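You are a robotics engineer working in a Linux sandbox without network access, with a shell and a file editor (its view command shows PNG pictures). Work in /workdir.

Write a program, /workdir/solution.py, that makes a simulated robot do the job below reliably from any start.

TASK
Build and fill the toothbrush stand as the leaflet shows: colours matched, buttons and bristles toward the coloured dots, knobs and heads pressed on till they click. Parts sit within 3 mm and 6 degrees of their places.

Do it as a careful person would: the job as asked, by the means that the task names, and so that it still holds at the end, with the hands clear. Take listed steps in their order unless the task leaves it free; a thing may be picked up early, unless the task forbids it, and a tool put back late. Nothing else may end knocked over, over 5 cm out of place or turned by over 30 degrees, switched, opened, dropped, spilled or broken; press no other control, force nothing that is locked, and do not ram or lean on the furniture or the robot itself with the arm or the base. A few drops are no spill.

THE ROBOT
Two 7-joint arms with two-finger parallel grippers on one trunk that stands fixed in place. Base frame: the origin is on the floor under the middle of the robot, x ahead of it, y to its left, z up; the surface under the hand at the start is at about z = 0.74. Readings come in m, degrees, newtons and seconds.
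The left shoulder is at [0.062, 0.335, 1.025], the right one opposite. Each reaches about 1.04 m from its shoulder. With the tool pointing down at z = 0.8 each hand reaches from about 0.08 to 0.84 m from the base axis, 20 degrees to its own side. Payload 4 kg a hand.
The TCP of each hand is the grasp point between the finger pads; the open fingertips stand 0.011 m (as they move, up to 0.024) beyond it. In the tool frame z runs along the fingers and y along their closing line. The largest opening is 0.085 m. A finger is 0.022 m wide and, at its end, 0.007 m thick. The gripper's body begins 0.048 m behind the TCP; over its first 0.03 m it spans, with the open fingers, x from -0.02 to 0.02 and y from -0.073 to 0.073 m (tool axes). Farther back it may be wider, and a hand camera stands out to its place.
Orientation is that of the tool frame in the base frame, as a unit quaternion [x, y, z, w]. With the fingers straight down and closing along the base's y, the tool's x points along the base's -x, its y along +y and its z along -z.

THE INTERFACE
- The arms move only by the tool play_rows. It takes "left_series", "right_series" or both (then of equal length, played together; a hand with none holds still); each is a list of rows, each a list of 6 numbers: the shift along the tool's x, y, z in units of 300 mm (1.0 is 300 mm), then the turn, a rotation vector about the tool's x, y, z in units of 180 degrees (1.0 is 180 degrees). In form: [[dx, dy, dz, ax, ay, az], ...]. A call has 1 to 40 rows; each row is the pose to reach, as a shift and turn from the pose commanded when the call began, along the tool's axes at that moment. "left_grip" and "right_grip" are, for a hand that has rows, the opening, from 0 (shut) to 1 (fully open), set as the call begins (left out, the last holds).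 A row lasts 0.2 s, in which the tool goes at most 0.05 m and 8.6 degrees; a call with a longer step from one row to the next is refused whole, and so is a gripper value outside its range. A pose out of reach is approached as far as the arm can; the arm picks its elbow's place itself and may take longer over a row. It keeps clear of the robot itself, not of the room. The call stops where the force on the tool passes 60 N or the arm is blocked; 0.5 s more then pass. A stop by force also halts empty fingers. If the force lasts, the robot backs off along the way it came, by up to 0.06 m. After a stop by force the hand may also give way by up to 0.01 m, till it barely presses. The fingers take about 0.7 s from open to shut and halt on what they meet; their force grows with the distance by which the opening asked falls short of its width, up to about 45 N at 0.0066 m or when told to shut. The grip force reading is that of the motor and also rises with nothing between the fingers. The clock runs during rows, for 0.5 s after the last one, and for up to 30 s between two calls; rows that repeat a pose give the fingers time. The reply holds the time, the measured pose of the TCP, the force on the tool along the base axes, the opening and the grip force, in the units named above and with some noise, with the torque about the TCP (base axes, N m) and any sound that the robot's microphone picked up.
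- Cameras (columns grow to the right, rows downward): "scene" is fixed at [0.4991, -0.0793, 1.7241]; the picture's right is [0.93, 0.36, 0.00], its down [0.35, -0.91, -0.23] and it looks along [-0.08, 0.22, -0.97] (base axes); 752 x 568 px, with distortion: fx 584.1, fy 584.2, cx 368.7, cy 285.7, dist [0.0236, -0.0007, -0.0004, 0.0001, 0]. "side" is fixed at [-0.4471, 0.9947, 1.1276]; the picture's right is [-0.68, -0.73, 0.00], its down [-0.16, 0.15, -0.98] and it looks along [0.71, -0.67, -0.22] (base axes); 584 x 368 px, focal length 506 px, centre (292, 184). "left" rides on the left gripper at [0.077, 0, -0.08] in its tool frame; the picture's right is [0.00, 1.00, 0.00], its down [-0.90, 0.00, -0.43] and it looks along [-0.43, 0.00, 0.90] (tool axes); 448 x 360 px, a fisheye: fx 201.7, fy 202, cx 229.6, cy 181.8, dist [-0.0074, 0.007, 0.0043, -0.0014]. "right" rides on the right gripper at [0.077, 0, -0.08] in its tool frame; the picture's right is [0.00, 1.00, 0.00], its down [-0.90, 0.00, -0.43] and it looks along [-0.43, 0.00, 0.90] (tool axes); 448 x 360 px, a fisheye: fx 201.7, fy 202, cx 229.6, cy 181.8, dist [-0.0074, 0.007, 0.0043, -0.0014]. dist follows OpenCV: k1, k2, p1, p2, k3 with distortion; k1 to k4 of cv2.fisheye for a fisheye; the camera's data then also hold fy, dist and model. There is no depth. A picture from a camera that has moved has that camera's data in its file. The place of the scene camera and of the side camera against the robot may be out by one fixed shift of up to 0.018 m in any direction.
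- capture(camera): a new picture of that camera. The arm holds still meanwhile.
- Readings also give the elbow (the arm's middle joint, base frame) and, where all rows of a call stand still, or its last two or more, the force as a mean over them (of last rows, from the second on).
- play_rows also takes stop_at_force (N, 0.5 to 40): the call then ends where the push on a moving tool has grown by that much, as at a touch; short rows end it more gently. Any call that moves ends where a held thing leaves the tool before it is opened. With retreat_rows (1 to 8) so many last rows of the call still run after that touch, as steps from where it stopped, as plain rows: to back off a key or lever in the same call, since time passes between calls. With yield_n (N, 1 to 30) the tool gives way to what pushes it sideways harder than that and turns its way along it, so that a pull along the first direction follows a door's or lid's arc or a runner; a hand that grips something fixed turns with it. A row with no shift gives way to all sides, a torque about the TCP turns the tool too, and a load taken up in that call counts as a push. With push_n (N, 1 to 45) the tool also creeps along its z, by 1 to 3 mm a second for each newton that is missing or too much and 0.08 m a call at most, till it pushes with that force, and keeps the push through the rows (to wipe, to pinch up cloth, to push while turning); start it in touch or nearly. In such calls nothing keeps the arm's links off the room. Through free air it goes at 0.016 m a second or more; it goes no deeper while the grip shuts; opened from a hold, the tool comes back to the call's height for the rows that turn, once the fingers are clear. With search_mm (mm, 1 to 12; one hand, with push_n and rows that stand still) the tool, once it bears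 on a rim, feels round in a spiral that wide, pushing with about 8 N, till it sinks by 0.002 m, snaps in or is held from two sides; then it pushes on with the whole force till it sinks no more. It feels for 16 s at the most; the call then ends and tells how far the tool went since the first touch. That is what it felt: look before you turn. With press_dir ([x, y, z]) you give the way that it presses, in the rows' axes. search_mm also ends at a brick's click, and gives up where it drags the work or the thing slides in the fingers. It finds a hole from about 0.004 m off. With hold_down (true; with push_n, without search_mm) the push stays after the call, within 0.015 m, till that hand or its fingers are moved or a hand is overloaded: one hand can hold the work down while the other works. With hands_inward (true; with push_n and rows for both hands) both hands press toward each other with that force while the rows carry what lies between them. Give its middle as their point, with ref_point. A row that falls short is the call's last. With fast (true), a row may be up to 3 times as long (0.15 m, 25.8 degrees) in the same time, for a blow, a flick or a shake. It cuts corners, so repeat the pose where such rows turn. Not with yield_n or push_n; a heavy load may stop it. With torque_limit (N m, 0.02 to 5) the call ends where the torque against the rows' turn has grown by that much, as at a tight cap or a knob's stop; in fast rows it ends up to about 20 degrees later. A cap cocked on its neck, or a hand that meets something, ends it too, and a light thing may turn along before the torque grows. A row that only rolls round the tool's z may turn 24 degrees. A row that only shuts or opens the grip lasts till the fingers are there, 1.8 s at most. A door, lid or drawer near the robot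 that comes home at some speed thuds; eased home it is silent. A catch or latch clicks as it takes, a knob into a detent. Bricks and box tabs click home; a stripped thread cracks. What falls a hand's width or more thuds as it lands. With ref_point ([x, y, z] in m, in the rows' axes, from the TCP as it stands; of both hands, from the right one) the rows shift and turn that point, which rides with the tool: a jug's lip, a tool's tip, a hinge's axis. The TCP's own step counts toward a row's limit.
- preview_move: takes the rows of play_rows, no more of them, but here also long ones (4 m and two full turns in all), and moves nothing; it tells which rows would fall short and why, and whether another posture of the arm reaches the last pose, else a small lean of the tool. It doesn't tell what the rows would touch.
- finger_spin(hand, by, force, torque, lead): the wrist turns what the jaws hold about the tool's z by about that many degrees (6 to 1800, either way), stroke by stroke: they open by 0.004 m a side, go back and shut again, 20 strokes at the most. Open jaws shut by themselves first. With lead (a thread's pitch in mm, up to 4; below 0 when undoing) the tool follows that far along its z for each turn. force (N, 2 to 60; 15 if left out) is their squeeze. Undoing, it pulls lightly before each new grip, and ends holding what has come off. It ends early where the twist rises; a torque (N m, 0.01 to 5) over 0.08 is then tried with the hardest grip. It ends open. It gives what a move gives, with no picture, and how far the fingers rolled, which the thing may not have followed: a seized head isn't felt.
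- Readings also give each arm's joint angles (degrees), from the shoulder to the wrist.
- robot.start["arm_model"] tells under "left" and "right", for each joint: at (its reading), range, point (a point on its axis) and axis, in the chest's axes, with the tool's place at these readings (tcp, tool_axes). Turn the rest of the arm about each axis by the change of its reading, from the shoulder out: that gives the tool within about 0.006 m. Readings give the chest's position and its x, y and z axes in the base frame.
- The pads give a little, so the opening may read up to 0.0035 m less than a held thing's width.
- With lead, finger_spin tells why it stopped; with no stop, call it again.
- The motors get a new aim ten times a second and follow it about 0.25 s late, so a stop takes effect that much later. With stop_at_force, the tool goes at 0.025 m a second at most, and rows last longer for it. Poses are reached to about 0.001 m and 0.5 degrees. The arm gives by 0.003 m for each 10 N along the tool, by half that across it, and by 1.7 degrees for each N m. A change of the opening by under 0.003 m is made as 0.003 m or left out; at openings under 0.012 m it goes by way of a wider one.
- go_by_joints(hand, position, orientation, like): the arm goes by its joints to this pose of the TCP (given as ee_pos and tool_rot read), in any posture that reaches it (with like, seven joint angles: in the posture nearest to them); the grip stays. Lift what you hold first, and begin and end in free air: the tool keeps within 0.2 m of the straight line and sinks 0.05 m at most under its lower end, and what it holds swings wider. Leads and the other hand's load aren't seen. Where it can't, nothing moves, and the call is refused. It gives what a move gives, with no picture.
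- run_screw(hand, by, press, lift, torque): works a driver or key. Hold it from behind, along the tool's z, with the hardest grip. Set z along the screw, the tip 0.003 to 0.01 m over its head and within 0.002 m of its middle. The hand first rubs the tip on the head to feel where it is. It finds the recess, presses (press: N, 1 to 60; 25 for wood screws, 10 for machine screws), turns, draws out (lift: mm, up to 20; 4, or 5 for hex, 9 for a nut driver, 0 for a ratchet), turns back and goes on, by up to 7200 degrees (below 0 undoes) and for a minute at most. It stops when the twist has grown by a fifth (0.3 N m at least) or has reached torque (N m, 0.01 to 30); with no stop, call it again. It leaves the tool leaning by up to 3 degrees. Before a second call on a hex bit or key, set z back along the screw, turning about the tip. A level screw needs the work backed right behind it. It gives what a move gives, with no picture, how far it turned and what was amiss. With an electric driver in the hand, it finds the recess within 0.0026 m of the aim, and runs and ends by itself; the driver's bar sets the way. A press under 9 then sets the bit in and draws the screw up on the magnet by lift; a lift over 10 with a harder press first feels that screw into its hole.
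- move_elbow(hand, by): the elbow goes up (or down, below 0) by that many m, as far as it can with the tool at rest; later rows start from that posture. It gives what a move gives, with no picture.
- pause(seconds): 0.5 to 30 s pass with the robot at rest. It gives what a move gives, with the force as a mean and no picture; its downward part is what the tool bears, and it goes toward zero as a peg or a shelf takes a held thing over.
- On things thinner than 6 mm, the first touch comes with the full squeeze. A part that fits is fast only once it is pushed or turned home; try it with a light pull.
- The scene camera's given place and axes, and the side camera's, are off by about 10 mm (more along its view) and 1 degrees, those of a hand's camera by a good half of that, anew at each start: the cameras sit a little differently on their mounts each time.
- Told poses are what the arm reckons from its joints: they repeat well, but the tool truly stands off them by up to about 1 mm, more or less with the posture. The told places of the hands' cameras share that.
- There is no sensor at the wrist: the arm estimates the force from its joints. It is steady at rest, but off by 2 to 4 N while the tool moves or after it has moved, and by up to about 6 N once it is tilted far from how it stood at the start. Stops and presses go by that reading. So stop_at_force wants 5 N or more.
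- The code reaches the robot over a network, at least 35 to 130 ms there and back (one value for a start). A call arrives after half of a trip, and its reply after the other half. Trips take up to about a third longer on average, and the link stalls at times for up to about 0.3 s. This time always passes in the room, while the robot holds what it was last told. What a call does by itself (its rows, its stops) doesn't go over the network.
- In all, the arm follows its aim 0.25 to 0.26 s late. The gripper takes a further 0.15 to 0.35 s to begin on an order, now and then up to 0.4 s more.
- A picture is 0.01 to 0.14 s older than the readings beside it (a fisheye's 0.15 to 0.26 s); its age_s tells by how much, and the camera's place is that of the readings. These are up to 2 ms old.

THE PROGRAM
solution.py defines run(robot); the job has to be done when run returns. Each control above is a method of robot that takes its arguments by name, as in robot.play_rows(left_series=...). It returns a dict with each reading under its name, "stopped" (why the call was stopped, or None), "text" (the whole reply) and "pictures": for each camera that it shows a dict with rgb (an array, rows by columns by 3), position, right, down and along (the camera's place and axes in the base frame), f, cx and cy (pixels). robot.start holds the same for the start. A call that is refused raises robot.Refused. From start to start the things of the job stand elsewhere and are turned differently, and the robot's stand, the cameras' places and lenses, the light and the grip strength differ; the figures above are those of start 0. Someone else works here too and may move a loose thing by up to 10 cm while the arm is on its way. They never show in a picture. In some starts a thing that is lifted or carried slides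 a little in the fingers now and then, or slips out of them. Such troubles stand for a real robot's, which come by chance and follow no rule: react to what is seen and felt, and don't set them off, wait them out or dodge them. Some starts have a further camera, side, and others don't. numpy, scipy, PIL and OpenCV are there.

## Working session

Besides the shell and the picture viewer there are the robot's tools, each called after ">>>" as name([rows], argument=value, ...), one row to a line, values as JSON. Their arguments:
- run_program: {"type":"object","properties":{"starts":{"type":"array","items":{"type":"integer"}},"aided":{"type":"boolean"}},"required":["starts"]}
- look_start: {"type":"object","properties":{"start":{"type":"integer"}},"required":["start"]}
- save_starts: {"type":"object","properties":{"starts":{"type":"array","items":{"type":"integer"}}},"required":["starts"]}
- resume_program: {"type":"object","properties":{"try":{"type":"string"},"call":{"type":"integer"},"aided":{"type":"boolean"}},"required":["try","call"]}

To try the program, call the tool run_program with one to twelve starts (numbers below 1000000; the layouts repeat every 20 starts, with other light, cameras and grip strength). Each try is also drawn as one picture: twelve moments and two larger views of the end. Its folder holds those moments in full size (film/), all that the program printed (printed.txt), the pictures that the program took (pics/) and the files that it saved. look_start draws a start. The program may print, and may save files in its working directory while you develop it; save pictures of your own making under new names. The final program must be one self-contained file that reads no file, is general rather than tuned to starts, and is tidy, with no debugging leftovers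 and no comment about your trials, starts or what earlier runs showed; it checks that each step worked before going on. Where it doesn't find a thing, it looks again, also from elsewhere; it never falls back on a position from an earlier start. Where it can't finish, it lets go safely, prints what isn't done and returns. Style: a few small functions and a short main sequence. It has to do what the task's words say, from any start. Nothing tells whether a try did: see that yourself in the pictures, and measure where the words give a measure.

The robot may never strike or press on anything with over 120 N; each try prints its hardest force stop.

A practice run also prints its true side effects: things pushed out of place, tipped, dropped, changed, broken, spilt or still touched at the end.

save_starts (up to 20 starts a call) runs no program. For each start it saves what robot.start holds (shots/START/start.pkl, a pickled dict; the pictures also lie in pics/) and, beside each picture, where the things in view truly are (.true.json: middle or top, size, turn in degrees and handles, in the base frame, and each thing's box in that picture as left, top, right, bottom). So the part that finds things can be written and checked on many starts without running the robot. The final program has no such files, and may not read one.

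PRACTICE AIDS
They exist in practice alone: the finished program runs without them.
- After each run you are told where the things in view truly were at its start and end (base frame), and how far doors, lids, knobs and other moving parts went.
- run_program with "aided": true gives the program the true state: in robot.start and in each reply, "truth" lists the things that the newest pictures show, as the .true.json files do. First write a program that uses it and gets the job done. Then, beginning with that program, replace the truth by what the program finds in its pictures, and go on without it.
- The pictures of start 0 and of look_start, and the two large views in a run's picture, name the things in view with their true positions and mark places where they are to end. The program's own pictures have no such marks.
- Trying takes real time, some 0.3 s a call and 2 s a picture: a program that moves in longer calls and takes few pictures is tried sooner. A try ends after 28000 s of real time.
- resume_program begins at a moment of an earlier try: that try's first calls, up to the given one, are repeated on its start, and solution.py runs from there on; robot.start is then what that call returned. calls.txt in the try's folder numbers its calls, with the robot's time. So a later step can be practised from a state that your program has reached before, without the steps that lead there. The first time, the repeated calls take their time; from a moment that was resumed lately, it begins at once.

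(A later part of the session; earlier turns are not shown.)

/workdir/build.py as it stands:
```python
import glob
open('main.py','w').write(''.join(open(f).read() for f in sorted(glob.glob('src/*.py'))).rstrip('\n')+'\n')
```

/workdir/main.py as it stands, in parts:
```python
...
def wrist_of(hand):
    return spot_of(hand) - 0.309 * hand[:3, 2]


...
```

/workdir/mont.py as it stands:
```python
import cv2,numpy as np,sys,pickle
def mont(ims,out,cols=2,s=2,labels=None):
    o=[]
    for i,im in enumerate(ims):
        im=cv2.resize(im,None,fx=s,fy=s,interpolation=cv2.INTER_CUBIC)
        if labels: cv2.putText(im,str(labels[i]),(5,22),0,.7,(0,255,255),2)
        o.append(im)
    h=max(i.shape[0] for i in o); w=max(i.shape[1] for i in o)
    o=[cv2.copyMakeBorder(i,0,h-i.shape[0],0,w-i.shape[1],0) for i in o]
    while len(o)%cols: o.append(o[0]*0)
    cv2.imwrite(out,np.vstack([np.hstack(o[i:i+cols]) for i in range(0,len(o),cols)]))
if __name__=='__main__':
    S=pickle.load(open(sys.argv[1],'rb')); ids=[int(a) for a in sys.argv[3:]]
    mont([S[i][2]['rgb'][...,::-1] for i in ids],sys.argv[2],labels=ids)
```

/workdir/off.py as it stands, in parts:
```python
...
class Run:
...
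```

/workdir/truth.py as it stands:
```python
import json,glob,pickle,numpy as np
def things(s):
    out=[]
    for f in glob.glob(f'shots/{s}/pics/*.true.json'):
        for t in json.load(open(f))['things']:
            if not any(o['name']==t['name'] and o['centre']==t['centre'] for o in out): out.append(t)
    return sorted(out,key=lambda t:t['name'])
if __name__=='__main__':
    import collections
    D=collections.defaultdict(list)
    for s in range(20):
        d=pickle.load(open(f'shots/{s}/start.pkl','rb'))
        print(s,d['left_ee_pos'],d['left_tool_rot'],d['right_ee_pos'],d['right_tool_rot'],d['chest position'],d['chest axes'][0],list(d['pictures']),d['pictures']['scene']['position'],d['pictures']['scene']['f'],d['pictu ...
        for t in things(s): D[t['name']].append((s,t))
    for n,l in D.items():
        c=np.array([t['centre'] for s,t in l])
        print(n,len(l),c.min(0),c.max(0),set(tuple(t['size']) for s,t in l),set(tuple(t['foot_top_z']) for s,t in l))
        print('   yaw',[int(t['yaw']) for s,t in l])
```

```bash
cd /workdir && ./lg 029_start38 176 197 | cut -c1-190 | head -60
```

```text
 176 285 l play {'stop_at_force': 7} [249. 553.2 777. ] F [-1.3 0.2 2.7] w56.4 g0 q3467 [ -7. 128. 27. 156.] 
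 176 285 gap 0.0
 178 286 view 38 left
 178 286 fit take blue cup.outline [38] sup 0.97 d [-0.3 -0.2 0. ] [-0. 0. 0.] -> [248.3 550.5 740.7] 0.0
 179 288 l play {'left_grip': 0.0} [249. 553.4 777.2] F [-1.3 0.1 2.7] w37.5 g51 q3467 [ -7. 128. 27. 156.] 
 180 292 TROUBLE in put it slipped out of the fingers
 182 296 l play {'left_grip': 1.0} [ 454.3 230.7 1059.2] F [-1.7 1. 1.1] w85.2 g0 q3467 [-26. 87. 78. 92.] 
 185 300 view 39 left
 188 305 view 40 left
 191 312 view 41 left
 191 312 fit standing blue cup.body [41, 39, 40] sup 0.72 d [ 0. -0.2 -5.8] [ 0. 0. -0.] -> [453.7 227.8 747.5] -0.0
 191 312 fit standing blue cup.body [41, 40, 39] sup 0.60 d [ 1.6 4.3 -7.8] [ 0. -0. -0.] -> [452.4 225.9 751. ] -0.0
 191 312 fit standing blue cup.body [39, 41, 40] sup 0.71 d [ 2.8 -3.6 -10.9] [0. 0. 0.] -> [453.6 227.9 747.9] 0.0
 191 312 fit fallen blue cup.fallen_outline [39, 40, 41] sup 0.56 d [-1.2 1.6 -0.6] [-0. 0. 0.6] -> [446.3 220.6 766.5] -101.1
 191 312 fit fallen blue cup.fallen_outline [39, 40, 41] sup 0.47 d [-0. 0.5 0.4] [ 0. -0. -4.3] -> [451.2 216.9 777.5] 43.3
 191 312 fit fallen blue cup.fallen_outline [39, 40, 41] sup 0.62 d [-1. 2. -3.9] [ 0.1 -0. 0.6] -> [452.8 219. 763.2] 73.7
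 191 312 fit fallen blue cup.fallen_outline [39, 40, 41] sup 0.47 d [-0.4 3.5 -0.1] [0.1 0.2 1.6] -> [464.5 223.9 777. ] 149.2
 191 312 fit fallen blue cup.fallen_outline [39, 40, 41] sup 0.46 d [ 1.6 0.6 -0.6] [-0.1 -0.1 2. ] -> [461.1 225.3 776.5] -33.5
 191 312 fit fallen blue cup.fallen_outline [39, 40, 41] sup 0.60 d [-1.2 -1.2 -3. ] [-0.3 0.3 -3.2] -> [460.1 234.8 764.1] -134.1
 191 312 fit fallen blue cup.fallen_outline [39, 40, 41] sup 0.47 d [-2.4 -1.2 -0.1] [-0.1 0.1 -0.1] -> [457.9 225.9 777. ] -146.0
 191 312 fit fallen blue cup.fallen_outline [39, 40, 41] sup 0.46 d [-3.6 -1.3 -0.6] [ 0. -0.1 -6.2] -> [463.1 228.9 776.5] 3.2
 191 312 fit fallen blue cup.fallen_outline [39, 40, 41] sup 0.67 d [ 1.6 -0.5 -4. ] [-0. -0. 1.2] -> [446.8 234.4 763.1] -40.0
 191 312 fit fallen blue cup.fallen_outline [39, 40, 41] sup 0.51 d [-1.7 0.3 -0.2] [-0.1 -0.4 2.3] -> [443.4 229.2 776.8] -12.2
 191 312 fit fallen blue cup.fallen_outline [39, 40, 41] sup 0.47 d [ 1.4 0.2 -0.3] [-0. -0. 2.2] -> [443.4 238.4 776.8] -15.6
 191 312 fit fallen blue cup.fallen_outline [39, 40, 41] sup 0.77 d [-0. -0.1 -4.5] [ 0.7 -0.1 -0.2] -> [453.7 227.8 766.4] 179.8
 191 312 search blue cup [453.7 227.8 766.4][179.8 0.1 179.3]
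 192 313 l play {'left_grip': 1.0} [ 443.5 339.3 1060.5] F [-0.1 -0.4 -0.8] w85.2 g0 q3467 [ 16. 92. 78. -91.] 
 194 326 l go_b [ 379.6 399.5 1099.6] F [ 0.2 -1.2 0.3] w85.2 g0 q3467 [ 4. 95. 84. 123.] 
 194 326 plan blue cup None
 194 326 TROUBLE in approach no hand can take it to its place
 194 326 plan blue cup None
 194 326 plan blue cup None
 194 326 plan blue cup None
 194 326 plan blue cup None
 194 326 plan blue cup None
 194 326 plan blue cup None
 194 326 plan blue cup None
 194 326 plan blue cup None
 194 326 plan blue cup right grip [-285. -1.] key -75 180 turn 0 tilt 180 > (180, array([ 560., -440., 763.]))
 194 326 plan blue cup None
 194 326 plan blue cup right grip [-285. -1.] key -75 180 turn 0 tilt 180 > (180, array([ 320., -440., 763.]))
 194 326 plan blue cup None
 194 326 plan blue cup right grip [-285. -1.] key -75 180 turn 0 tilt 180 > (180, array([ 440., -440., 763.]))
 194 326 plan blue cup None
 194 326 plan blue cup left grip [75. -1.] key -75 180 turn 0 tilt 180 > (180, array([360., 440., 763.]))
 194 326 plan blue cup None
 194 326 plan blue cup right grip [-285. -1.] key -75 180 turn 0 tilt 180 > (180, array([ 560., -320., 763.]))
 194 326 plan blue cup None
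 194 326 plan blue cup right grip [-285. -1.] key -75 180 turn 0 tilt 180 > (180, array([ 320., -320., 763.]))
 194 326 plan blue cup None
 194 326 plan blue cup left grip [75. -1.] key -75 180 turn 0 tilt 180 > (180, array([560., 40., 763.]))
 194 326 plan blue cup None
 194 326 plan blue cup left grip [255. 1.] key 105 180 turn 15 tilt 180 > (180, array([ 320., -120., 763.]))
 194 326 plan blue cup None
 194 326 TROUBLE in make_way there is no way to make room for the hands
 195 332 l play {'left_grip': 1.0} [ 379.6 399.5 1099.7] F [ 0.1 -1.2 0.4] w85.2 g0 q3467 [ 4. 95. 84. 123.] 
 197 334 l go_b [ 379.6 399.5 1099.7] F [ 0.1 -1.1 0.3] w85.2 g0 q3467 [ 4. 95. 84. 123.] 
 197 334 plan blue cup None
 197 334 TROUBLE in approach no hand can take it to its place
 197 334 plan blue cup None
```

```bash
cd /workdir && cat off.py && cat t52.py
```

```text
import build,importlib,pickle,time,numpy as np,cv2
from main import *
import main
from truth import things
from mont import mont
np.set_printoptions(suppress=True,precision=2,linewidth=200)
def mk(shot,mount=np.zeros(6),gains=None):
    h,r,pic,tag=shot
    return View(pic,mount,white_balance(pic) if gains is None else gains,rigid(r[h+'_ee_pos'],Rotation.from_quat(r[h+'_tool_rot'])),r[h+'_width'])
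def load(run): return pickle.load(open(f'runs/{run}/shots.pkl','rb'))
def truebase(s): return np.array([t for t in things(s%20) if t['name']=='red toothbrush handle'][0]['centre'][:2])-[.5,.355]+[.418,.15]
def draw(v,P,box=None,col=(0,255,255),im=None,n=450,pad=12):
    uv=v.project(P)
    if box is None: c=(uv.max(0)+uv.min(0))/2; r=max(np.ptp(uv,axis=0))/2+pad; box=(c[0]-r,c[1]-r,r*2); 
    s=n/box[2]
    if im is None: im=cv2.warpAffine(np.clip(v.rgb[...,::-1],0,255).astype(np.uint8),np.array([[s,0,-box[0]*s],[0,s,-box[1]*s]]),(n,n),flags=cv2.INTER_CUBIC)
    for p,o in zip(uv,v.shows(uv)): cv2.circle(im,tuple(((p-box[:2])*s*16).astype(int)),20,col if o else (255,0,255),-1,cv2.LINE_AA,4)
    return im
def drawpart(v,part,pose,**k): return draw(v,posed(part.outline(apply(inv(pose),v.eye)/MM),pose)[0],**k)
class Run:
    def __init__(s,name):
        s.d=pickle.load(open(f'runs/{name}/dev.pkl','rb')); s.ev=s.d['ev']; s.c={}
    def v(s,i):
        if i not in s.c:
            side,pic,g,hand,op,tr=s.d['views'][i]; s.c[i]=View(pic,s.d['mounts'][side],g,hand,op); s.c[i].truth=tr; s.c[i].id=i
        return s.c[i]
    def raw(s,i): return np.clip(s.v(i).rgb[...,::-1],0,255).astype(np.uint8)
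    def fit(s,i,nm=''):
        return [e for e in s.ev if i in e[1] and nm in e[0]][-1]
def partof(nm):
    w=nm.split('.')[0].split(); return Part(w[-1],w[0] if len(w)>1 else None)
if __name__=='__main__':
    import sys
    r=Run(sys.argv[1]); ims=[]; lab=[]
    for a in sys.argv[2:]:
        if a.endswith('r'): ims.append(r.raw(int(a[:-1])))
        else:
            i=int(a); e=[e for e in r.ev if i in e[1] and not e[0].startswith('marks')][-1]; ims.append(drawpart(r.v(i),partof(e[0]),e[3],n=360))
        lab.append(a)
    mont(ims,'v/a.png',cols=min(4,len(ims)),s=1,labels=lab)
from off import *
import sys
C=(('027_start28',244,(450,-198),'knob',None),('027_start30',374,(669,48),'handle','blue'),('027_start32',499,(621,77),'handle','purple'),('027_start34',820,(355,337),'beaker',None),('026_start27',616,(449,-86),'tube',None),
 ('027_start34',242,(474,-418),'knob',None),('026_start25',122,(593,252),'cup','green'),('026_start25',215,(415,-191),'post',None),('027_start32',206,(489,-170),'post',None),('026_start24',494,(485,-170),'head','green'))
ims=[]
for n,c,p,nm,col in C:
    r=Run(n); L=[l.split() for l in open(f'runs/{n}/log.txt') if ' view ' in l]; ids=[int(l[3]) for l in L if int(l[0])>c][:3]
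    vs=[r.v(i) for i in ids]; part=Part(nm,col); sp=grid([p[0]*MM,p[1]*MM,.76 if c==215 else .74],.07,.004); t=time.time()
    A=sorted([*standing(vs,part,sp,rise=4),*fallen(vs,part,sp)],key=lambda x:-x[0])
    print(n[-2:],part,'%.1fs'%(time.time()-t),[('%.2f'%m,tilt_of(q),(apply(q,part.kind.steps[-1][1]/2*MM*UP)*1e3).round().astype(int).tolist(),round(bearing(q[:3,2])) if tilt_of(q)==90 else 0) for k,(m,q) in enumerate(A) if k==0 or all(tilt_of(q)!=tilt_of(o) or q[:3,2]@o[:3,2]<.9 for _,o in A[:k])][:4])
    if A and tilt_of(A[0][1]): q=A[0][1]; ims+=[draw(v,posed(part.fallen_outline(apply(inv(q),v.eye)/MM),q)[0],n=300) for v in vs]
mont(ims,'v/a.png',cols=6,s=1)
```

```bash
cd /workdir && grep -n "view\|search\|TIP" runs/029_start41/log.txt | awk '$2>190' | cut -c1-120 | head -40; grep "fit fallen" runs/029_start41/log.txt | cut -c1-150 | sed 's/  */ /g' | head -40
```

```text
297: 193  313   view 41 left
307: 199  322   view 42 left
310: 199  322 ===== TIP post
319: 206  347   view 43 right
336: 213  360   view 44 right
348: 224  380   view 45 right
350: 227  385   view 46 right
352: 230  390   view 47 right
373: 230  390   search post None
374: 230  390 TIPPING TIPPED [300. 140. 741.]
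382: 238  411   view 48 right
384: 241  414   view 49 right
386: 244  416   view 50 right
388: 247  420   view 51 right
417: 247  420   search post [ 462.2 -227.5  752. ][-92.6  88.8  -2.9]
421: 252  430   view 52 right
423: 255  436   view 53 right
425: 258  441   view 54 right
454: 258  441   search post [ 446.9 -223.6  752.2][-89.7  89.    0.6]
 230 390 fit fallen post.fallen_outline [45, 46, 47] sup 0.34 d [ 0.7 2.4 -1. ] [-0.2 0.3 -4.2] -> [206.2 127.8 756.2] -153.0
 230 390 fit fallen post.fallen_outline [45, 46, 47] sup 0.34 d [-1. -6.1 1. ] [-0. -0. 5.8] -> [197.9 134.1 757.9] -13.2
 230 390 fit fallen post.fallen_outline [45, 46, 47] sup 0.56 d [0.1 4.7 0.5] [-0.2 0.3 -5.3] -> [193.2 122.9 757.7] -158.8
 230 390 fit fallen post.fallen_outline [45, 46, 47] sup 0.33 d [ 0. 0.9 -0.5] [ 0.4 -0.4 4.3] -> [221.6 102.4 755.9] 49.0
 230 390 fit fallen post.fallen_outline [45, 46, 47] sup 0.45 d [-4.6 -1.5 1. ] [-0.7 1.3 0.4] -> [283.8 167.8 756.6] -149.7
 230 390 fit fallen post.fallen_outline [45, 46, 47] sup 0.32 d [-1.9 -3.8 0.7] [ 0.1 -0.7 -1.3] -> [288.5 156.6 758.2] 8.4
 230 390 fit fallen post.fallen_outline [45, 46, 47] sup 0.35 d [ 1.5 -3.9 1.5] [-0.1 0.4 -0.1] -> [298.9 161.6 758.1] -166.0
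 230 390 fit fallen post.fallen_outline [45, 46, 47] sup 0.24 d [0.6 2.4 0.3] [ 0.1 -0.1 -3.5] -> [316. 202.8 757.3] 39.1
 247 420 fit fallen post.fallen_outline [48, 49, 50, 51] sup 0.36 d [-2.6 0.7 -0.2] [-0.5 0. -0.9] -> [511.7 -43.5 771.2] -95.6
 247 420 fit fallen post.fallen_outline [48, 49, 50, 51] sup 0.43 d [-1.2 -0.7 -2. ] [-0.4 0. -0.9] -> [ 513. -104.1 769.3] -95.7
 247 420 fit fallen post.fallen_outline [48, 49, 50, 51] sup 0.47 d [-1.6 2. -2.6] [-1.6 0.1 -0.3] -> [ 459.8 -342. 755.7] -95.3
 247 420 fit fallen post.fallen_outline [48, 49, 50, 51] sup 0.45 d [ 1. 2.3 -1.2] [-0.2 0. 3.4] -> [519.1 -91.5 769.9] -89.9
 247 420 fit fallen post.fallen_outline [48, 49, 50, 51] sup 0.50 d [4.3 1.1 0.2] [-1.1 -0.1 0.3] -> [542.4 257.1 758.1] -84.9
 247 420 fit fallen post.fallen_outline [48, 49, 50, 51] sup 0.46 d [4. 6.5 0.9] [-0.1 -0. 0.2] -> [542.1 254.5 757.8] -86.5
 247 420 fit fallen post.fallen_outline [48, 49, 50, 51] sup 0.47 d [1. 3. 1.] [0.9 0. 0.1] -> [520.2 -90.8 771. ] 90.2
 247 420 fit fallen post.fallen_outline [48, 49, 50, 51] sup 0.35 d [-1.9 0. -0.6] [ 0.3 -0. -5. ] -> [512.8 -44.2 770. ] 79.8
 247 420 fit fallen post.fallen_outline [48, 49, 50, 51] sup 0.32 d [5.3 2.6 0.2] [-0.1 0. -1.4] -> [544.4 232.1 757.1] -93.8
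 247 420 fit fallen post.fallen_outline [48, 49, 50, 51] sup 0.49 d [ 4. 1.8 -1.6] [ 1.1 -0.1 -1. ] -> [ 450.8 -236.7 756.2] 83.5
 247 420 fit fallen post.fallen_outline [48, 49, 50, 51] sup 0.40 d [ 3.8 -0.5 -0.1] [-1.2 0.1 1. ] -> [ 448.8 -226.8 755.7] -93.9
 247 420 fit fallen post.fallen_outline [48, 49, 50, 51] sup 0.56 d [-2.9 -1.3 -3.8] [-1.2 0.1 5.3] -> [ 462.2 -227.5 752. ] -92.6
 247 420 fit fallen post.fallen_outline [48, 49, 50, 51] sup 0.36 d [ 3.5 -1.8 -0.4] [ 0.5 -0. -4.6] -> [541.4 223.9 756.9] 84.8
 247 420 fit fallen post.fallen_outline [48, 49, 50, 51] sup 0.42 d [-4.6 1. -0.4] [ 0. 0. -0.3] -> [ 457.4 -229.3 756.6] 144.8
 247 420 fit fallen post.fallen_outline [48, 49, 50, 51] sup 0.50 d [ 4.6 -0.7 -3.1] [-0.8 0. 0.1] -> [ 446.3 -226.9 753.1] -90.2
 247 420 fit fallen post.fallen_outline [48, 49, 50, 51] sup 0.41 d [-2.2 2.2 -0.3] [-0.8 -0. 5.2] -> [512.3 46.5 769.9] -86.0
 258 441 fit fallen post.fallen_outline [52, 53, 54] sup 0.47 d [-4.1 1.3 -0.9] [-0.4 0. -0.3] -> [ 459.8 -339. 756.4] -94.3
 258 441 fit fallen post.fallen_outline [52, 53, 54] sup 0.32 d [-1. -2.2 -1.5] [ 0. 0. -0.9] -> [ 513. -150.1 769.4] 90.3
 258 441 fit fallen post.fallen_outline [52, 53, 54] sup 0.32 d [ 2.6 -1.6 -0.8] [0.5 0. 3.2] -> [ 543.6 -345.8 759.6] 94.0
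 258 441 fit fallen post.fallen_outline [52, 53, 54] sup 0.32 d [-1.9 -1.6 -0.3] [-0.2 0.2 1.2] -> [ 413. -379.8 756.9] -129.3
 258 441 fit fallen post.fallen_outline [52, 53, 54] sup 0.48 d [-4. -2.9 -1. ] [-0.5 0. -5. ] -> [ 459.6 -339.2 756.4] -97.3
 258 441 fit fallen post.fallen_outline [52, 53, 54] sup 0.39 d [ 3.6 -3.5 -1.9] [-0.3 0. 0.8] -> [ 546.5 -342.8 759.2] -93.7
 258 441 fit fallen post.fallen_outline [52, 53, 54] sup 0.42 d [ 1.6 0.6 -2.3] [-0.9 -0.1 1.3] -> [ 451. -339.6 755.4] -83.9
 258 441 fit fallen post.fallen_outline [52, 53, 54] sup 0.37 d [ 1.3 -3.6 0.1] [-0.5 -0. 0.3] -> [ 449.8 -391.8 757.4] -85.0
 258 441 fit fallen post.fallen_outline [52, 53, 54] sup 0.54 d [-1.7 -4.7 -1.2] [ 0.7 -0.1 4.9] -> [ 462.1 -231.1 756.4] 85.8
 258 441 fit fallen post.fallen_outline [52, 53, 54] sup 0.45 d [ 1.7 -1.2 -1.1] [-1.7 0.1 -0.1] -> [ 450. -223.9 754.3] -95.2
 258 441 fit fallen post.fallen_outline [52, 53, 54] sup 0.53 d [ 2.2 -1. -3.7] [ 1.5 -0.1 0. ] -> [ 450.5 -235.7 754.6] 84.8
 258 441 fit fallen post.fallen_outline [52, 53, 54] sup 0.47 d [ 1.6 1.9 -2.4] [-0.9 0.1 0.8] -> [ 449.2 -248.7 753.6] -95.2
 258 441 fit fallen post.fallen_outline [52, 53, 54] sup 0.57 d [-2.7 -1. -1.7] [-0.2 0. -4.3] -> [ 461.3 -223.4 755. ] -99.3
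 258 441 fit fallen post.fallen_outline [52, 53, 54] sup 0.61 d [ 2.4 2.9 -3.8] [-1. -0. -0.4] -> [ 446.9 -223.6 752.2] -89.7
 258 441 fit fallen post.fallen_outline [52, 53, 54] sup 0.47 d [-5. -1.1 -0.6] [-0.2 -0. 1.6] -> [ 457.6 -231.9 756.1] -83.2
 258 441 fit fallen post.fallen_outline [52, 53, 54] sup 0.51 d [-2.5 -2.3 -1.3] [-0.2 0. -4.1] -> [ 461.3 -240.8 755.4] -103.7
```

```bash
cd /workdir && python off.py 029_start41 45r 46r 47r 52r && cp v/a.png v/b.png; python off.py 029_start38 39r 40r 41r; grep -n "view\|search\|TIP\|TROUBLE in [^am]" runs/029_start39/log.txt | awk '$2>190' | cut -c1-120 | head -40
```

```text
325: 198  312   view 42 left
327: 201  318   view 43 left
329: 204  324   view 44 left
358: 204  324   search post [318.  331.1 754.5][ -86.1   87.5 -179.5]
359: 204  324 TIPPING TIPPED [300. 320. 740.]
375: 212  348   view 45 left
384: 219  359   view 46 left
386: 219  359 TROUBLE in take it is not between the fingers
401: 227  381   view 47 left
430: 234  398   view 48 left
439: 241  409   view 49 left
444: 246  420   view 50 left
456: 255  436   view 51 left
458: 258  442   view 52 left
460: 261  447   view 53 left
489: 261  447   search post [490.8 437.8 756.6][ 85.9  89.5 179.9]
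679: 288  488 TROUBLE in install the post does not get to its place
```

View /workdir/v/b.png

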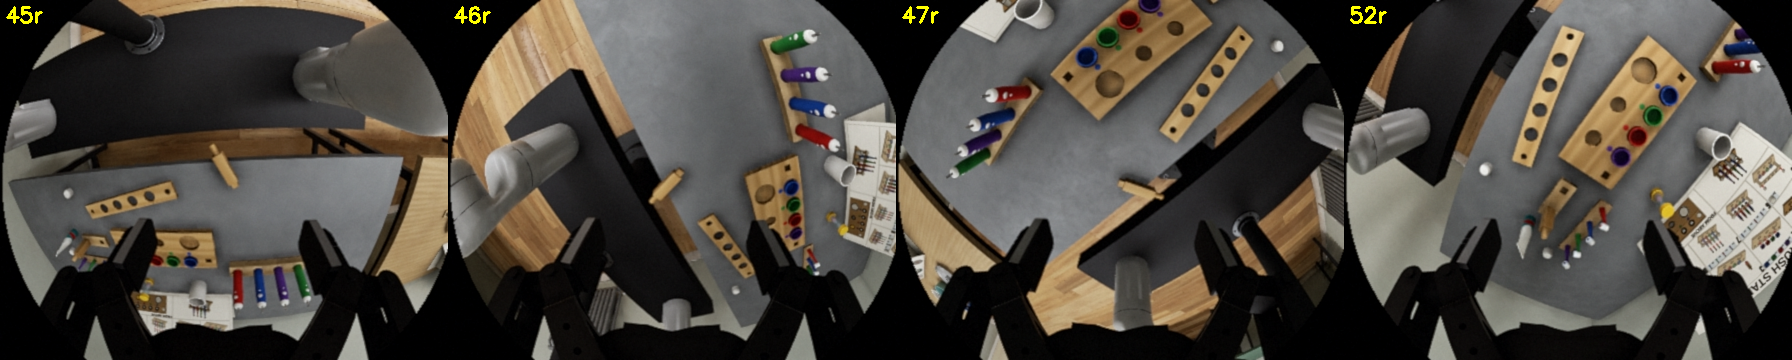

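View /workdir/v/a.png

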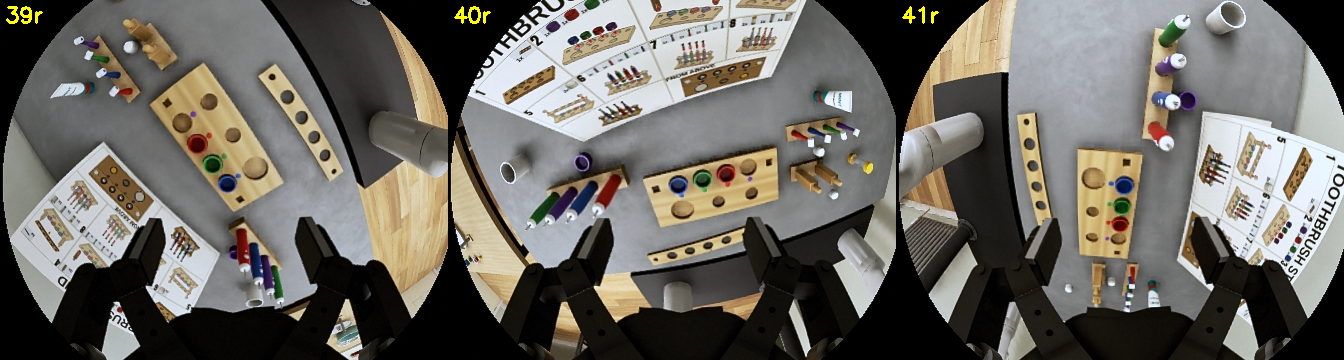

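```bash
cd /workdir && ./lg 029_start39 204 261 | grep -v "fit standing\|fit fallen.*sup 0.[0-4]" | cut -c1-170 | head -70
```

```text
 204 324 view 44 left
 204 324 fit fallen post.fallen_outline [42, 43, 44] sup 0.66 d [ 1.5 -1.2 -2.9] [-2.3 0.1 8.4] -> [318.2 330.3 755.2] -88.9
 204 324 fit fallen post.fallen_outline [42, 43, 44] sup 0.60 d [ 2. 5.5 -1. ] [-0.8 0.1 7.4] -> [317.9 329. 755.7] -92.5
 204 324 fit fallen post.fallen_outline [42, 43, 44] sup 0.59 d [-1.7 5.2 -0.9] [-0.5 -0.1 -1.1] -> [318.7 328.7 755.7] -83.7
 204 324 fit fallen post.fallen_outline [42, 43, 44] sup 0.68 d [-1.9 -0.4 -3.8] [-2.5 -0.2 -1.5] -> [318. 331.1 754.5] -86.1
 204 324 fit fallen post.fallen_outline [42, 43, 44] sup 0.64 d [-0.8 -5.5 -0.5] [1.1 0. 7.9] -> [313.3 427.9 756.5] 95.6
 204 324 fit fallen post.fallen_outline [42, 43, 44] sup 0.66 d [ 2.1 -1.8 -0.7] [ 0.8 0.1 -1.8] -> [312.8 427.6 756.1] 93.8
 204 324 fit fallen post.fallen_outline [42, 43, 44] sup 0.53 d [ 2.3 -1.7 -1. ] [1.7 0.1 2.6] -> [313.2 435.6 756.6] 93.1
 204 324 search post [318. 331.1 754.5][ -86.1 87.5 -179.5]
 204 324 TIPPING TIPPED [300. 320. 740.]
 205 327 l play {'left_grip': 1.0} [ 271. 448.9 1060.1] F [ 0.1 -0.6 -0.9] w85.2 g0 q3467 [-32. 111. 77. -75.] 
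 207 338 l go_b [ 380.2 400.8 1100.1] F [-0.5 0. -1.9] w85.2 g0 q3467 [ -2. 94. 84. 123.] 
 207 338 ===== post [318. 331.1 754.5][ -86.1 87.5 -179.5]
 207 338 plan post None
 207 338 TROUBLE in approach no hand can take it to its place
 207 338 plan post None
 207 338 plan post None
 207 338 plan post None
 207 338 plan post left grip [273. -47.] key -180 45 turn 90 tilt 90 > (0, array([320., 440., 740.]))
 207 338 plan post left grip [180. -8.] key -180 -8 turn 0 tilt 0 > False
 207 338 plan post left grip [273. -47.] key -180 45 turn 90 tilt 90 > (0, array([320., 440., 740.]))
 210 347 l play {'left_grip': 0.4} [313. 404.7 900.1] F [-0.2 -1.7 -1. ] w34.0 g0 q3467 [ 24. 118. 80. -10.] 
 212 348 view 45 left
 212 348 fit fallen post.fallen_outline [45] sup 0.86 d [-0.4 -0.5 -1.3] [-1.2 -0.2 0.7] -> [318.2 330.7 754.3] -84.4
 212 348 plan post left grip [274. -49.] key -180 45 turn 90 tilt 90 > (0, array([320., 440., 740.]))
 214 350 l play {'left_grip': 0.4} [312.9 403.9 899.9] F [ 0.1 -1.2 -1.5] w34.0 g0 q3467 [ 24. 118. 80. -10.] 
 216 355 l play {'stop_at_force': 7} [313.3 404.5 831.5] F [ 1.1 -1.8 0.3] w34.0 g0 q3467 [ 21. 119. 72. -2.] 
 217 358 l play {'stop_at_force': 7} [313. 404.4 768.2] F [-0.7 -1.6 -0.6] w34.0 g0 q3467 [ 19. 118. 66. 4.] 
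 217 358 gap 0.4
 219 359 view 46 left
 219 359 fit take post.fallen_outline [46] sup 0.39 d [-1.3 -0.1 -0. ] [-0. -0. -0.2] -> [316.8 330.6 754.3] -84.6
 219 359 TROUBLE in take it is not between the fingers
 220 361 l play {'left_grip': 0.541} [312.9 404.4 768.3] F [-0.6 -1.4 -1.3] w46.0 g0 q3467 [ 19. 119. 66. 5.] 
 222 371 l go_b [ 379.6 399.7 1099.8] F [ 0.2 -0.6 -1.2] w46.0 g0 q3467 [ -2. 94. 84. 123.] 
 222 371 plan post None
 222 371 TROUBLE in approach no hand can take it to its place
 222 371 plan post None
 222 371 plan post None
 222 371 plan post None
 222 371 plan post left grip [274. -49.] key -180 45 turn 90 tilt 90 > (0, array([320., 440., 740.]))
 222 371 plan post left grip [360. 8.] key 0 8 turn 0 tilt 0 > False
 222 371 plan post left grip [274. -49.] key -180 45 turn 90 tilt 90 > (0, array([320., 440., 740.]))
 225 380 l play {'left_grip': 0.4} [312.5 404.2 899.8] F [-0.4 -2.4 -0.9] w34.0 g0 q3467 [ 24. 118. 80. -9.] 
 227 381 view 47 left
 227 381 fit fallen post.fallen_outline [47] sup 0.88 d [ 0.2 -1. -1.1] [-0.6 -0. 0.1] -> [318.5 329.7 753.7] -84.5
 227 381 plan post None
 227 381 TROUBLE in approach no hand can take it to its place
 228 382 l play {'left_grip': 0.541} [312.5 404.2 899.8] F [-0.4 -2.4 -0.9] w46.0 g0 q3467 [ 24. 118. 80. -9.] 
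 230 393 l go_b [ 380.4 399.7 1100.3] F [ 0.5 0.3 -1.2] w46.0 g0 q3467 [ -5. 94. 83. 122.] 
 230 393 plan post None
 230 393 TROUBLE in approach no hand can take it to its place
 230 393 plan post None
 230 393 plan post None
 230 393 plan post None
 230 393 plan post None
 230 393 plan post None
 230 393 plan post None
 230 393 plan post None
 230 393 plan post None
 230 393 plan post None
 230 393 plan post None
 230 393 plan post None
 230 393 plan post left grip [ 94. -21.] key 0 -115 turn 0 tilt 90 > (90, array([350., 476., 752.]))
 230 393 plan post None
 230 393 plan post None
 230 393 plan post None
 230 393 plan post left grip [94. 29.] key 0 -65 turn 0 tilt 90 > (90, array([590., 276., 752.]))
 230 393 plan post left grip [230. 45.] key 0 -45 turn 30 tilt 90 > (0, array([560., 240., 740.]))
 230 393 plan post left grip [94. 29.] key 0 -65 turn 0 tilt 90 > (90, array([590., 276., 752.]))
 232 397 l play {'left_grip': 0.4} [312.6 400.8 900. ] F [ 1. -0.7 -0.9] w34.0 g0 q3467 [ 11. 124. 60. 151.] 
```

```bash
cd /workdir && ./lg 029_start36 237 300 | grep -v "fit standing\|fit fallen.*sup 0.[0-4]\|None" | cut -c1-170 | head -64
```

```text
 237 418 r go_b [ 379.9 -400.3 1099.6] F [-1.9 0.5 0. ] w85.3 g0 q3467 [ 12. 95. 84. 123.] 
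 237 418 ===== post [ 313. -163.4 755.8][ 15.4 88.5 -178.4]
 237 418 TROUBLE in approach no hand can take it to its place
 237 418 plan post left grip [194. 46.] key 0 -45 turn 75 tilt 90 > (0, array([360., 280., 740.]))
 237 418 plan post left grip [180. 0.] key -180 0 turn 0 tilt 0 > False
 237 418 plan post left grip [194. 46.] key 0 -45 turn 75 tilt 90 > (0, array([360., 280., 740.]))
 239 420 r go_b [ 379.9 -400.2 1099.6] F [-1.9 0.5 -0.1] w85.3 g0 q3467 [ 12. 95. 84. 123.] 
 241 430 l play {'left_grip': 0.4} [ 241.4 -181. 899.7] F [-0.1 -1.9 2.4] w34.5 g0 q3467 [ -19. 78. 84. -135.] 
 243 431 view 48 left
 243 431 fit fallen post.fallen_outline [48] sup 0.75 d [-0.1 0.4 -1.7] [-0.1 0.3 -1.6] -> [ 313.2 -164.4 753.9] 13.3
 243 431 plan post left grip [192. 46.] key 0 -45 turn 75 tilt 90 > (0, array([360., 280., 740.]))
 245 433 l play {'left_grip': 0.4} [ 241.5 -179.9 899.6] F [-0.7 -2.2 1.1] w34.5 g0 q3467 [ -19. 80. 82. -135.] 
 247 437 l play {'stop_at_force': 7} [ 241.9 -179.7 854.8] F [-0.1 -1.4 3.2] w34.5 g0 q3467 [ -18. 81. 79. -139.] ['left hand out of reach, approached as far as the arm c
 247 437 gap 87.1
 248 438 l play {'stop_at_force': 7} [ 241.9 -179.7 854.9] F [-0.2 -1.4 3.1] w34.5 g0 q3467 [ -18. 81. 79. -139.] ['left hand out of reach, approached as far as the arm c
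 248 438 gap 87.2
 248 438 TROUBLE in take something is in the fingers' way
 249 438 l play {'left_grip': 0.547} [ 241.8 -179.7 854.8] F [-0.6 -1.8 3.1] w46.5 g0 q3467 [ -19. 81. 80. -139.] 
 251 453 l go_b [ 380.3 399.5 1100. ] F [1.6 0.9 1.6] w46.5 g0 q3467 [ 0. 94. 84. 122.] 
 251 453 TROUBLE in approach no hand can take it to its place
 251 453 plan post left grip [ 12. -46.] key -180 45 turn 285 tilt 90 > (0, array([360., 280., 740.]))
 251 453 plan post left grip [180. 0.] key -180 0 turn 0 tilt 0 > False
 251 453 plan post left grip [ 12. -46.] key -180 45 turn 285 tilt 90 > (0, array([360., 280., 740.]))
 253 459 l play {'left_grip': 0.4} [ 241.2 -180. 900.2] F [-0.8 -0.1 2.1] w34.5 g0 q3467 [-30. 80. 88. 42.] 
 255 460 view 49 left
 255 460 fit fallen post.fallen_outline [49] sup 0.70 d [-0.8 -0. -0.4] [ 0.4 -1.4 1. ] -> [ 312.1 -163.6 754.8] 14.5
 255 460 plan post left grip [ 13. -48.] key -180 45 turn 285 tilt 90 > (0, array([360., 280., 740.]))
 257 462 l play {'left_grip': 0.4} [ 241.1 -180.1 900.1] F [-0.5 -0.3 2.3] w34.5 g0 q3467 [-30. 79. 90. 41.] 
 259 466 l play {'stop_at_force': 7} [ 241. -180.4 867.1] F [-0.6 -0.5 3.1] w34.5 g0 q3467 [-29. 79. 88. 38.] ['left hand out of reach, approached as far as the arm can: 
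 259 466 gap 98.6
 260 466 l play {'stop_at_force': 7} [ 241. -180.5 867.2] F [-0.7 -0.5 3.1] w34.5 g0 q3467 [-29. 79. 88. 38.] ['left hand out of reach, approached as far as the arm can: 
 260 466 gap 98.7
 260 466 TROUBLE in take something is in the fingers' way
 261 467 l play {'left_grip': 0.547} [ 241. -180.5 867.3] F [-0.7 -0.5 3.1] w46.5 g0 q3467 [-29. 79. 88. 38.] 
 263 474 l go_b [ 380.1 400.1 1099.7] F [ 0.8 -0.9 0. ] w46.5 g0 q3467 [ 3. 94. 84. 123.] 
 263 474 TROUBLE in approach no hand can take it to its place
 263 474 plan post left grip [193. 48.] key 0 -45 turn 75 tilt 90 > (0, array([360., 280., 740.]))
 263 474 plan post left grip [90. 0.] key 90 0 turn 0 tilt 0 > False
 263 474 plan post left grip [193. 48.] key 0 -45 turn 75 tilt 90 > (0, array([360., 280., 740.]))
 265 484 l play {'left_grip': 0.4} [ 240.7 -180.4 899.7] F [-0.7 -2.5 1.4] w34.5 g0 q3467 [ -23. 78. 87. -137.] 
 267 485 view 50 left
 267 485 fit fallen post.fallen_outline [50] sup 0.84 d [ 0.9 0.3 -1.8] [-0. 0.1 -0.2] -> [ 313.1 -163.3 752.9] 14.4
 267 485 plan post left grip [193. 48.] key 0 -45 turn 75 tilt 90 > (0, array([360., 280., 740.]))
 269 487 l play {'left_grip': 0.4} [ 241.9 -179.7 899.8] F [-2.1 -2.1 2. ] w34.5 g0 q3467 [ -23. 79. 86. -137.] 
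 271 490 l play {'stop_at_force': 7} [ 241.6 -179.7 864.3] F [-0.4 -2.9 2.6] w34.5 g0 q3467 [ -22. 80. 83. -140.] ['left hand out of reach, approached as far as the arm c
 271 490 gap 97.7
 272 491 l play {'stop_at_force': 7} [ 241.5 -179.9 864.7] F [-0.4 -3. 2.7] w34.5 g0 q3467 [ -22. 80. 83. -140.] ['left hand out of reach, approached as far as the arm ca
 272 491 gap 98.1
 272 491 TROUBLE in take something is in the fingers' way
 273 492 l play {'left_grip': 0.547} [ 241.5 -179.9 864.7] F [-0.4 -3. 2.6] w46.5 g0 q3467 [ -22. 80. 83. -140.] 
 275 507 l go_b [ 379.6 400.2 1100.4] F [ 0.3 -0.3 -0.5] w46.5 g0 q3467 [ -1. 94. 84. 122.] 
 275 507 TROUBLE in approach no hand can take it to its place
 275 507 plan post left grip [ 13. -48.] key -180 45 turn 285 tilt 90 > (0, array([360., 280., 740.]))
 275 507 plan post left grip [180. 0.] key -180 0 turn 0 tilt 0 > False
 275 507 plan post left grip [ 13. -48.] key -180 45 turn 285 tilt 90 > (0, array([360., 280., 740.]))
 277 513 l play {'left_grip': 0.4} [ 241.1 -179.4 899.8] F [-0.8 -2.3 2.9] w34.5 g0 q3467 [-30. 78. 90. 41.] 
 279 514 view 51 left
 279 514 fit fallen post.fallen_outline [51] sup 0.83 d [ 1.2 -0.2 -0.4] [ 0.4 -1.6 0.1] -> [ 314.2 -163.5 754. ] 14.2
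 279 514 TROUBLE in approach no hand can take it to its place
 280 515 l play {'left_grip': 0.547} [ 241.1 -179.4 899.9] F [-0.8 -2.4 2.9] w46.5 g0 q3467 [-30. 78. 90. 41.] 
 282 521 l go_b [ 379.6 399.9 1100.4] F [ 2. -0.4 -1.6] w46.5 g0 q3467 [ 1. 94. 84. 123.] 
 282 521 TROUBLE in approach no hand can take it to its place
 282 521 plan post left grip [13. 21.] key -180 115 turn 0 tilt 90 > (90, array([390., 316., 752.]))
 282 521 plan post left grip [230. 45.] key 0 -45 turn 15 tilt 90 > (0, array([360., 280., 740.]))
```

```bash
cd /workdir && grep -h "out of reach, appr" runs/02[3-9]_*/log.txt | sed 's/.*out of reach, approached as far as the arm can: //' | sed 's/row [0-9]*//g' | sort | uniq -c; grep -h "fall short\|out of reach" runs/029_start36/calls.txt | head -3 | cut -c1-400; python - <<'E'
from off import *
import glob
R=[]
for d in sorted(glob.glob('runs/02[3-9]_*')):
    try: r=Run(d[5:])
    except: continue
    for side,pic,g,hand,op,tr in r.d['views']:
        w=wrist_of(hand); s=1 if side=='left' else -1
        R.append((w[0],s*w[1],w[2],hand[0,3],d[5:8]))
R.sort()
for x in R[:40:2]: print(np.round(x[:4],3),x[4])
E
```

```text
      2  (: joint 1 at its end (1 is at the sho', 'stops so far: 1']
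      1  (: joint 1 at its end (1 is at the should']
      1  (: joint 1, 7 at its end (1 is at the s']
      7  (: joint 1, 7 at its end (1 is at the sho']
      1  (: joint 4 at its end (1 is at the shoul', 'stops so far: 1']
      1  (: joint 4, 6 at its end (1 is at the sh']
      2  (: joint 4, 6 at its end (1 is at the sho']
      1  (: joint 6 at its end (1 is at the sho']
      1  (: the arm would meet the other arm; sh']
      5  (: the arm would meet the other arm; shor']
[ 0.02 -0.23  1.11  0.24] 029
[ 0.02 -0.23  1.11  0.24] 029
[ 0.05 -0.18  1.04  0.27] 028
[ 0.09 -0.2   1.04  0.31] 028
[0.15 0.56 1.1  0.26] 026
[ 0.15 -0.08  1.12  0.31] 028
[0.16 0.01 1.12 0.29] 029
[ 0.17 -0.26  1.37  0.17] 028
[0.19 0.08 0.99 0.33] 029
[0.2  0.12 1.2  0.35] 029
[0.2  0.09 1.11 0.34] 029
[ 0.21 -0.16  1.2   0.29] 025
[0.21 0.49 1.37 0.21] 028
[ 0.22 -0.26  1.37  0.22] 028
[0.22 0.49 1.37 0.22] 028
[0.23 0.   1.28 0.39] 026
[0.23 0.06 1.07 0.23] 027
[0.23 0.06 1.21 0.23] 027
[0.24 0.53 1.37 0.24] 028
[0.24 0.13 1.12 0.38] 028
```

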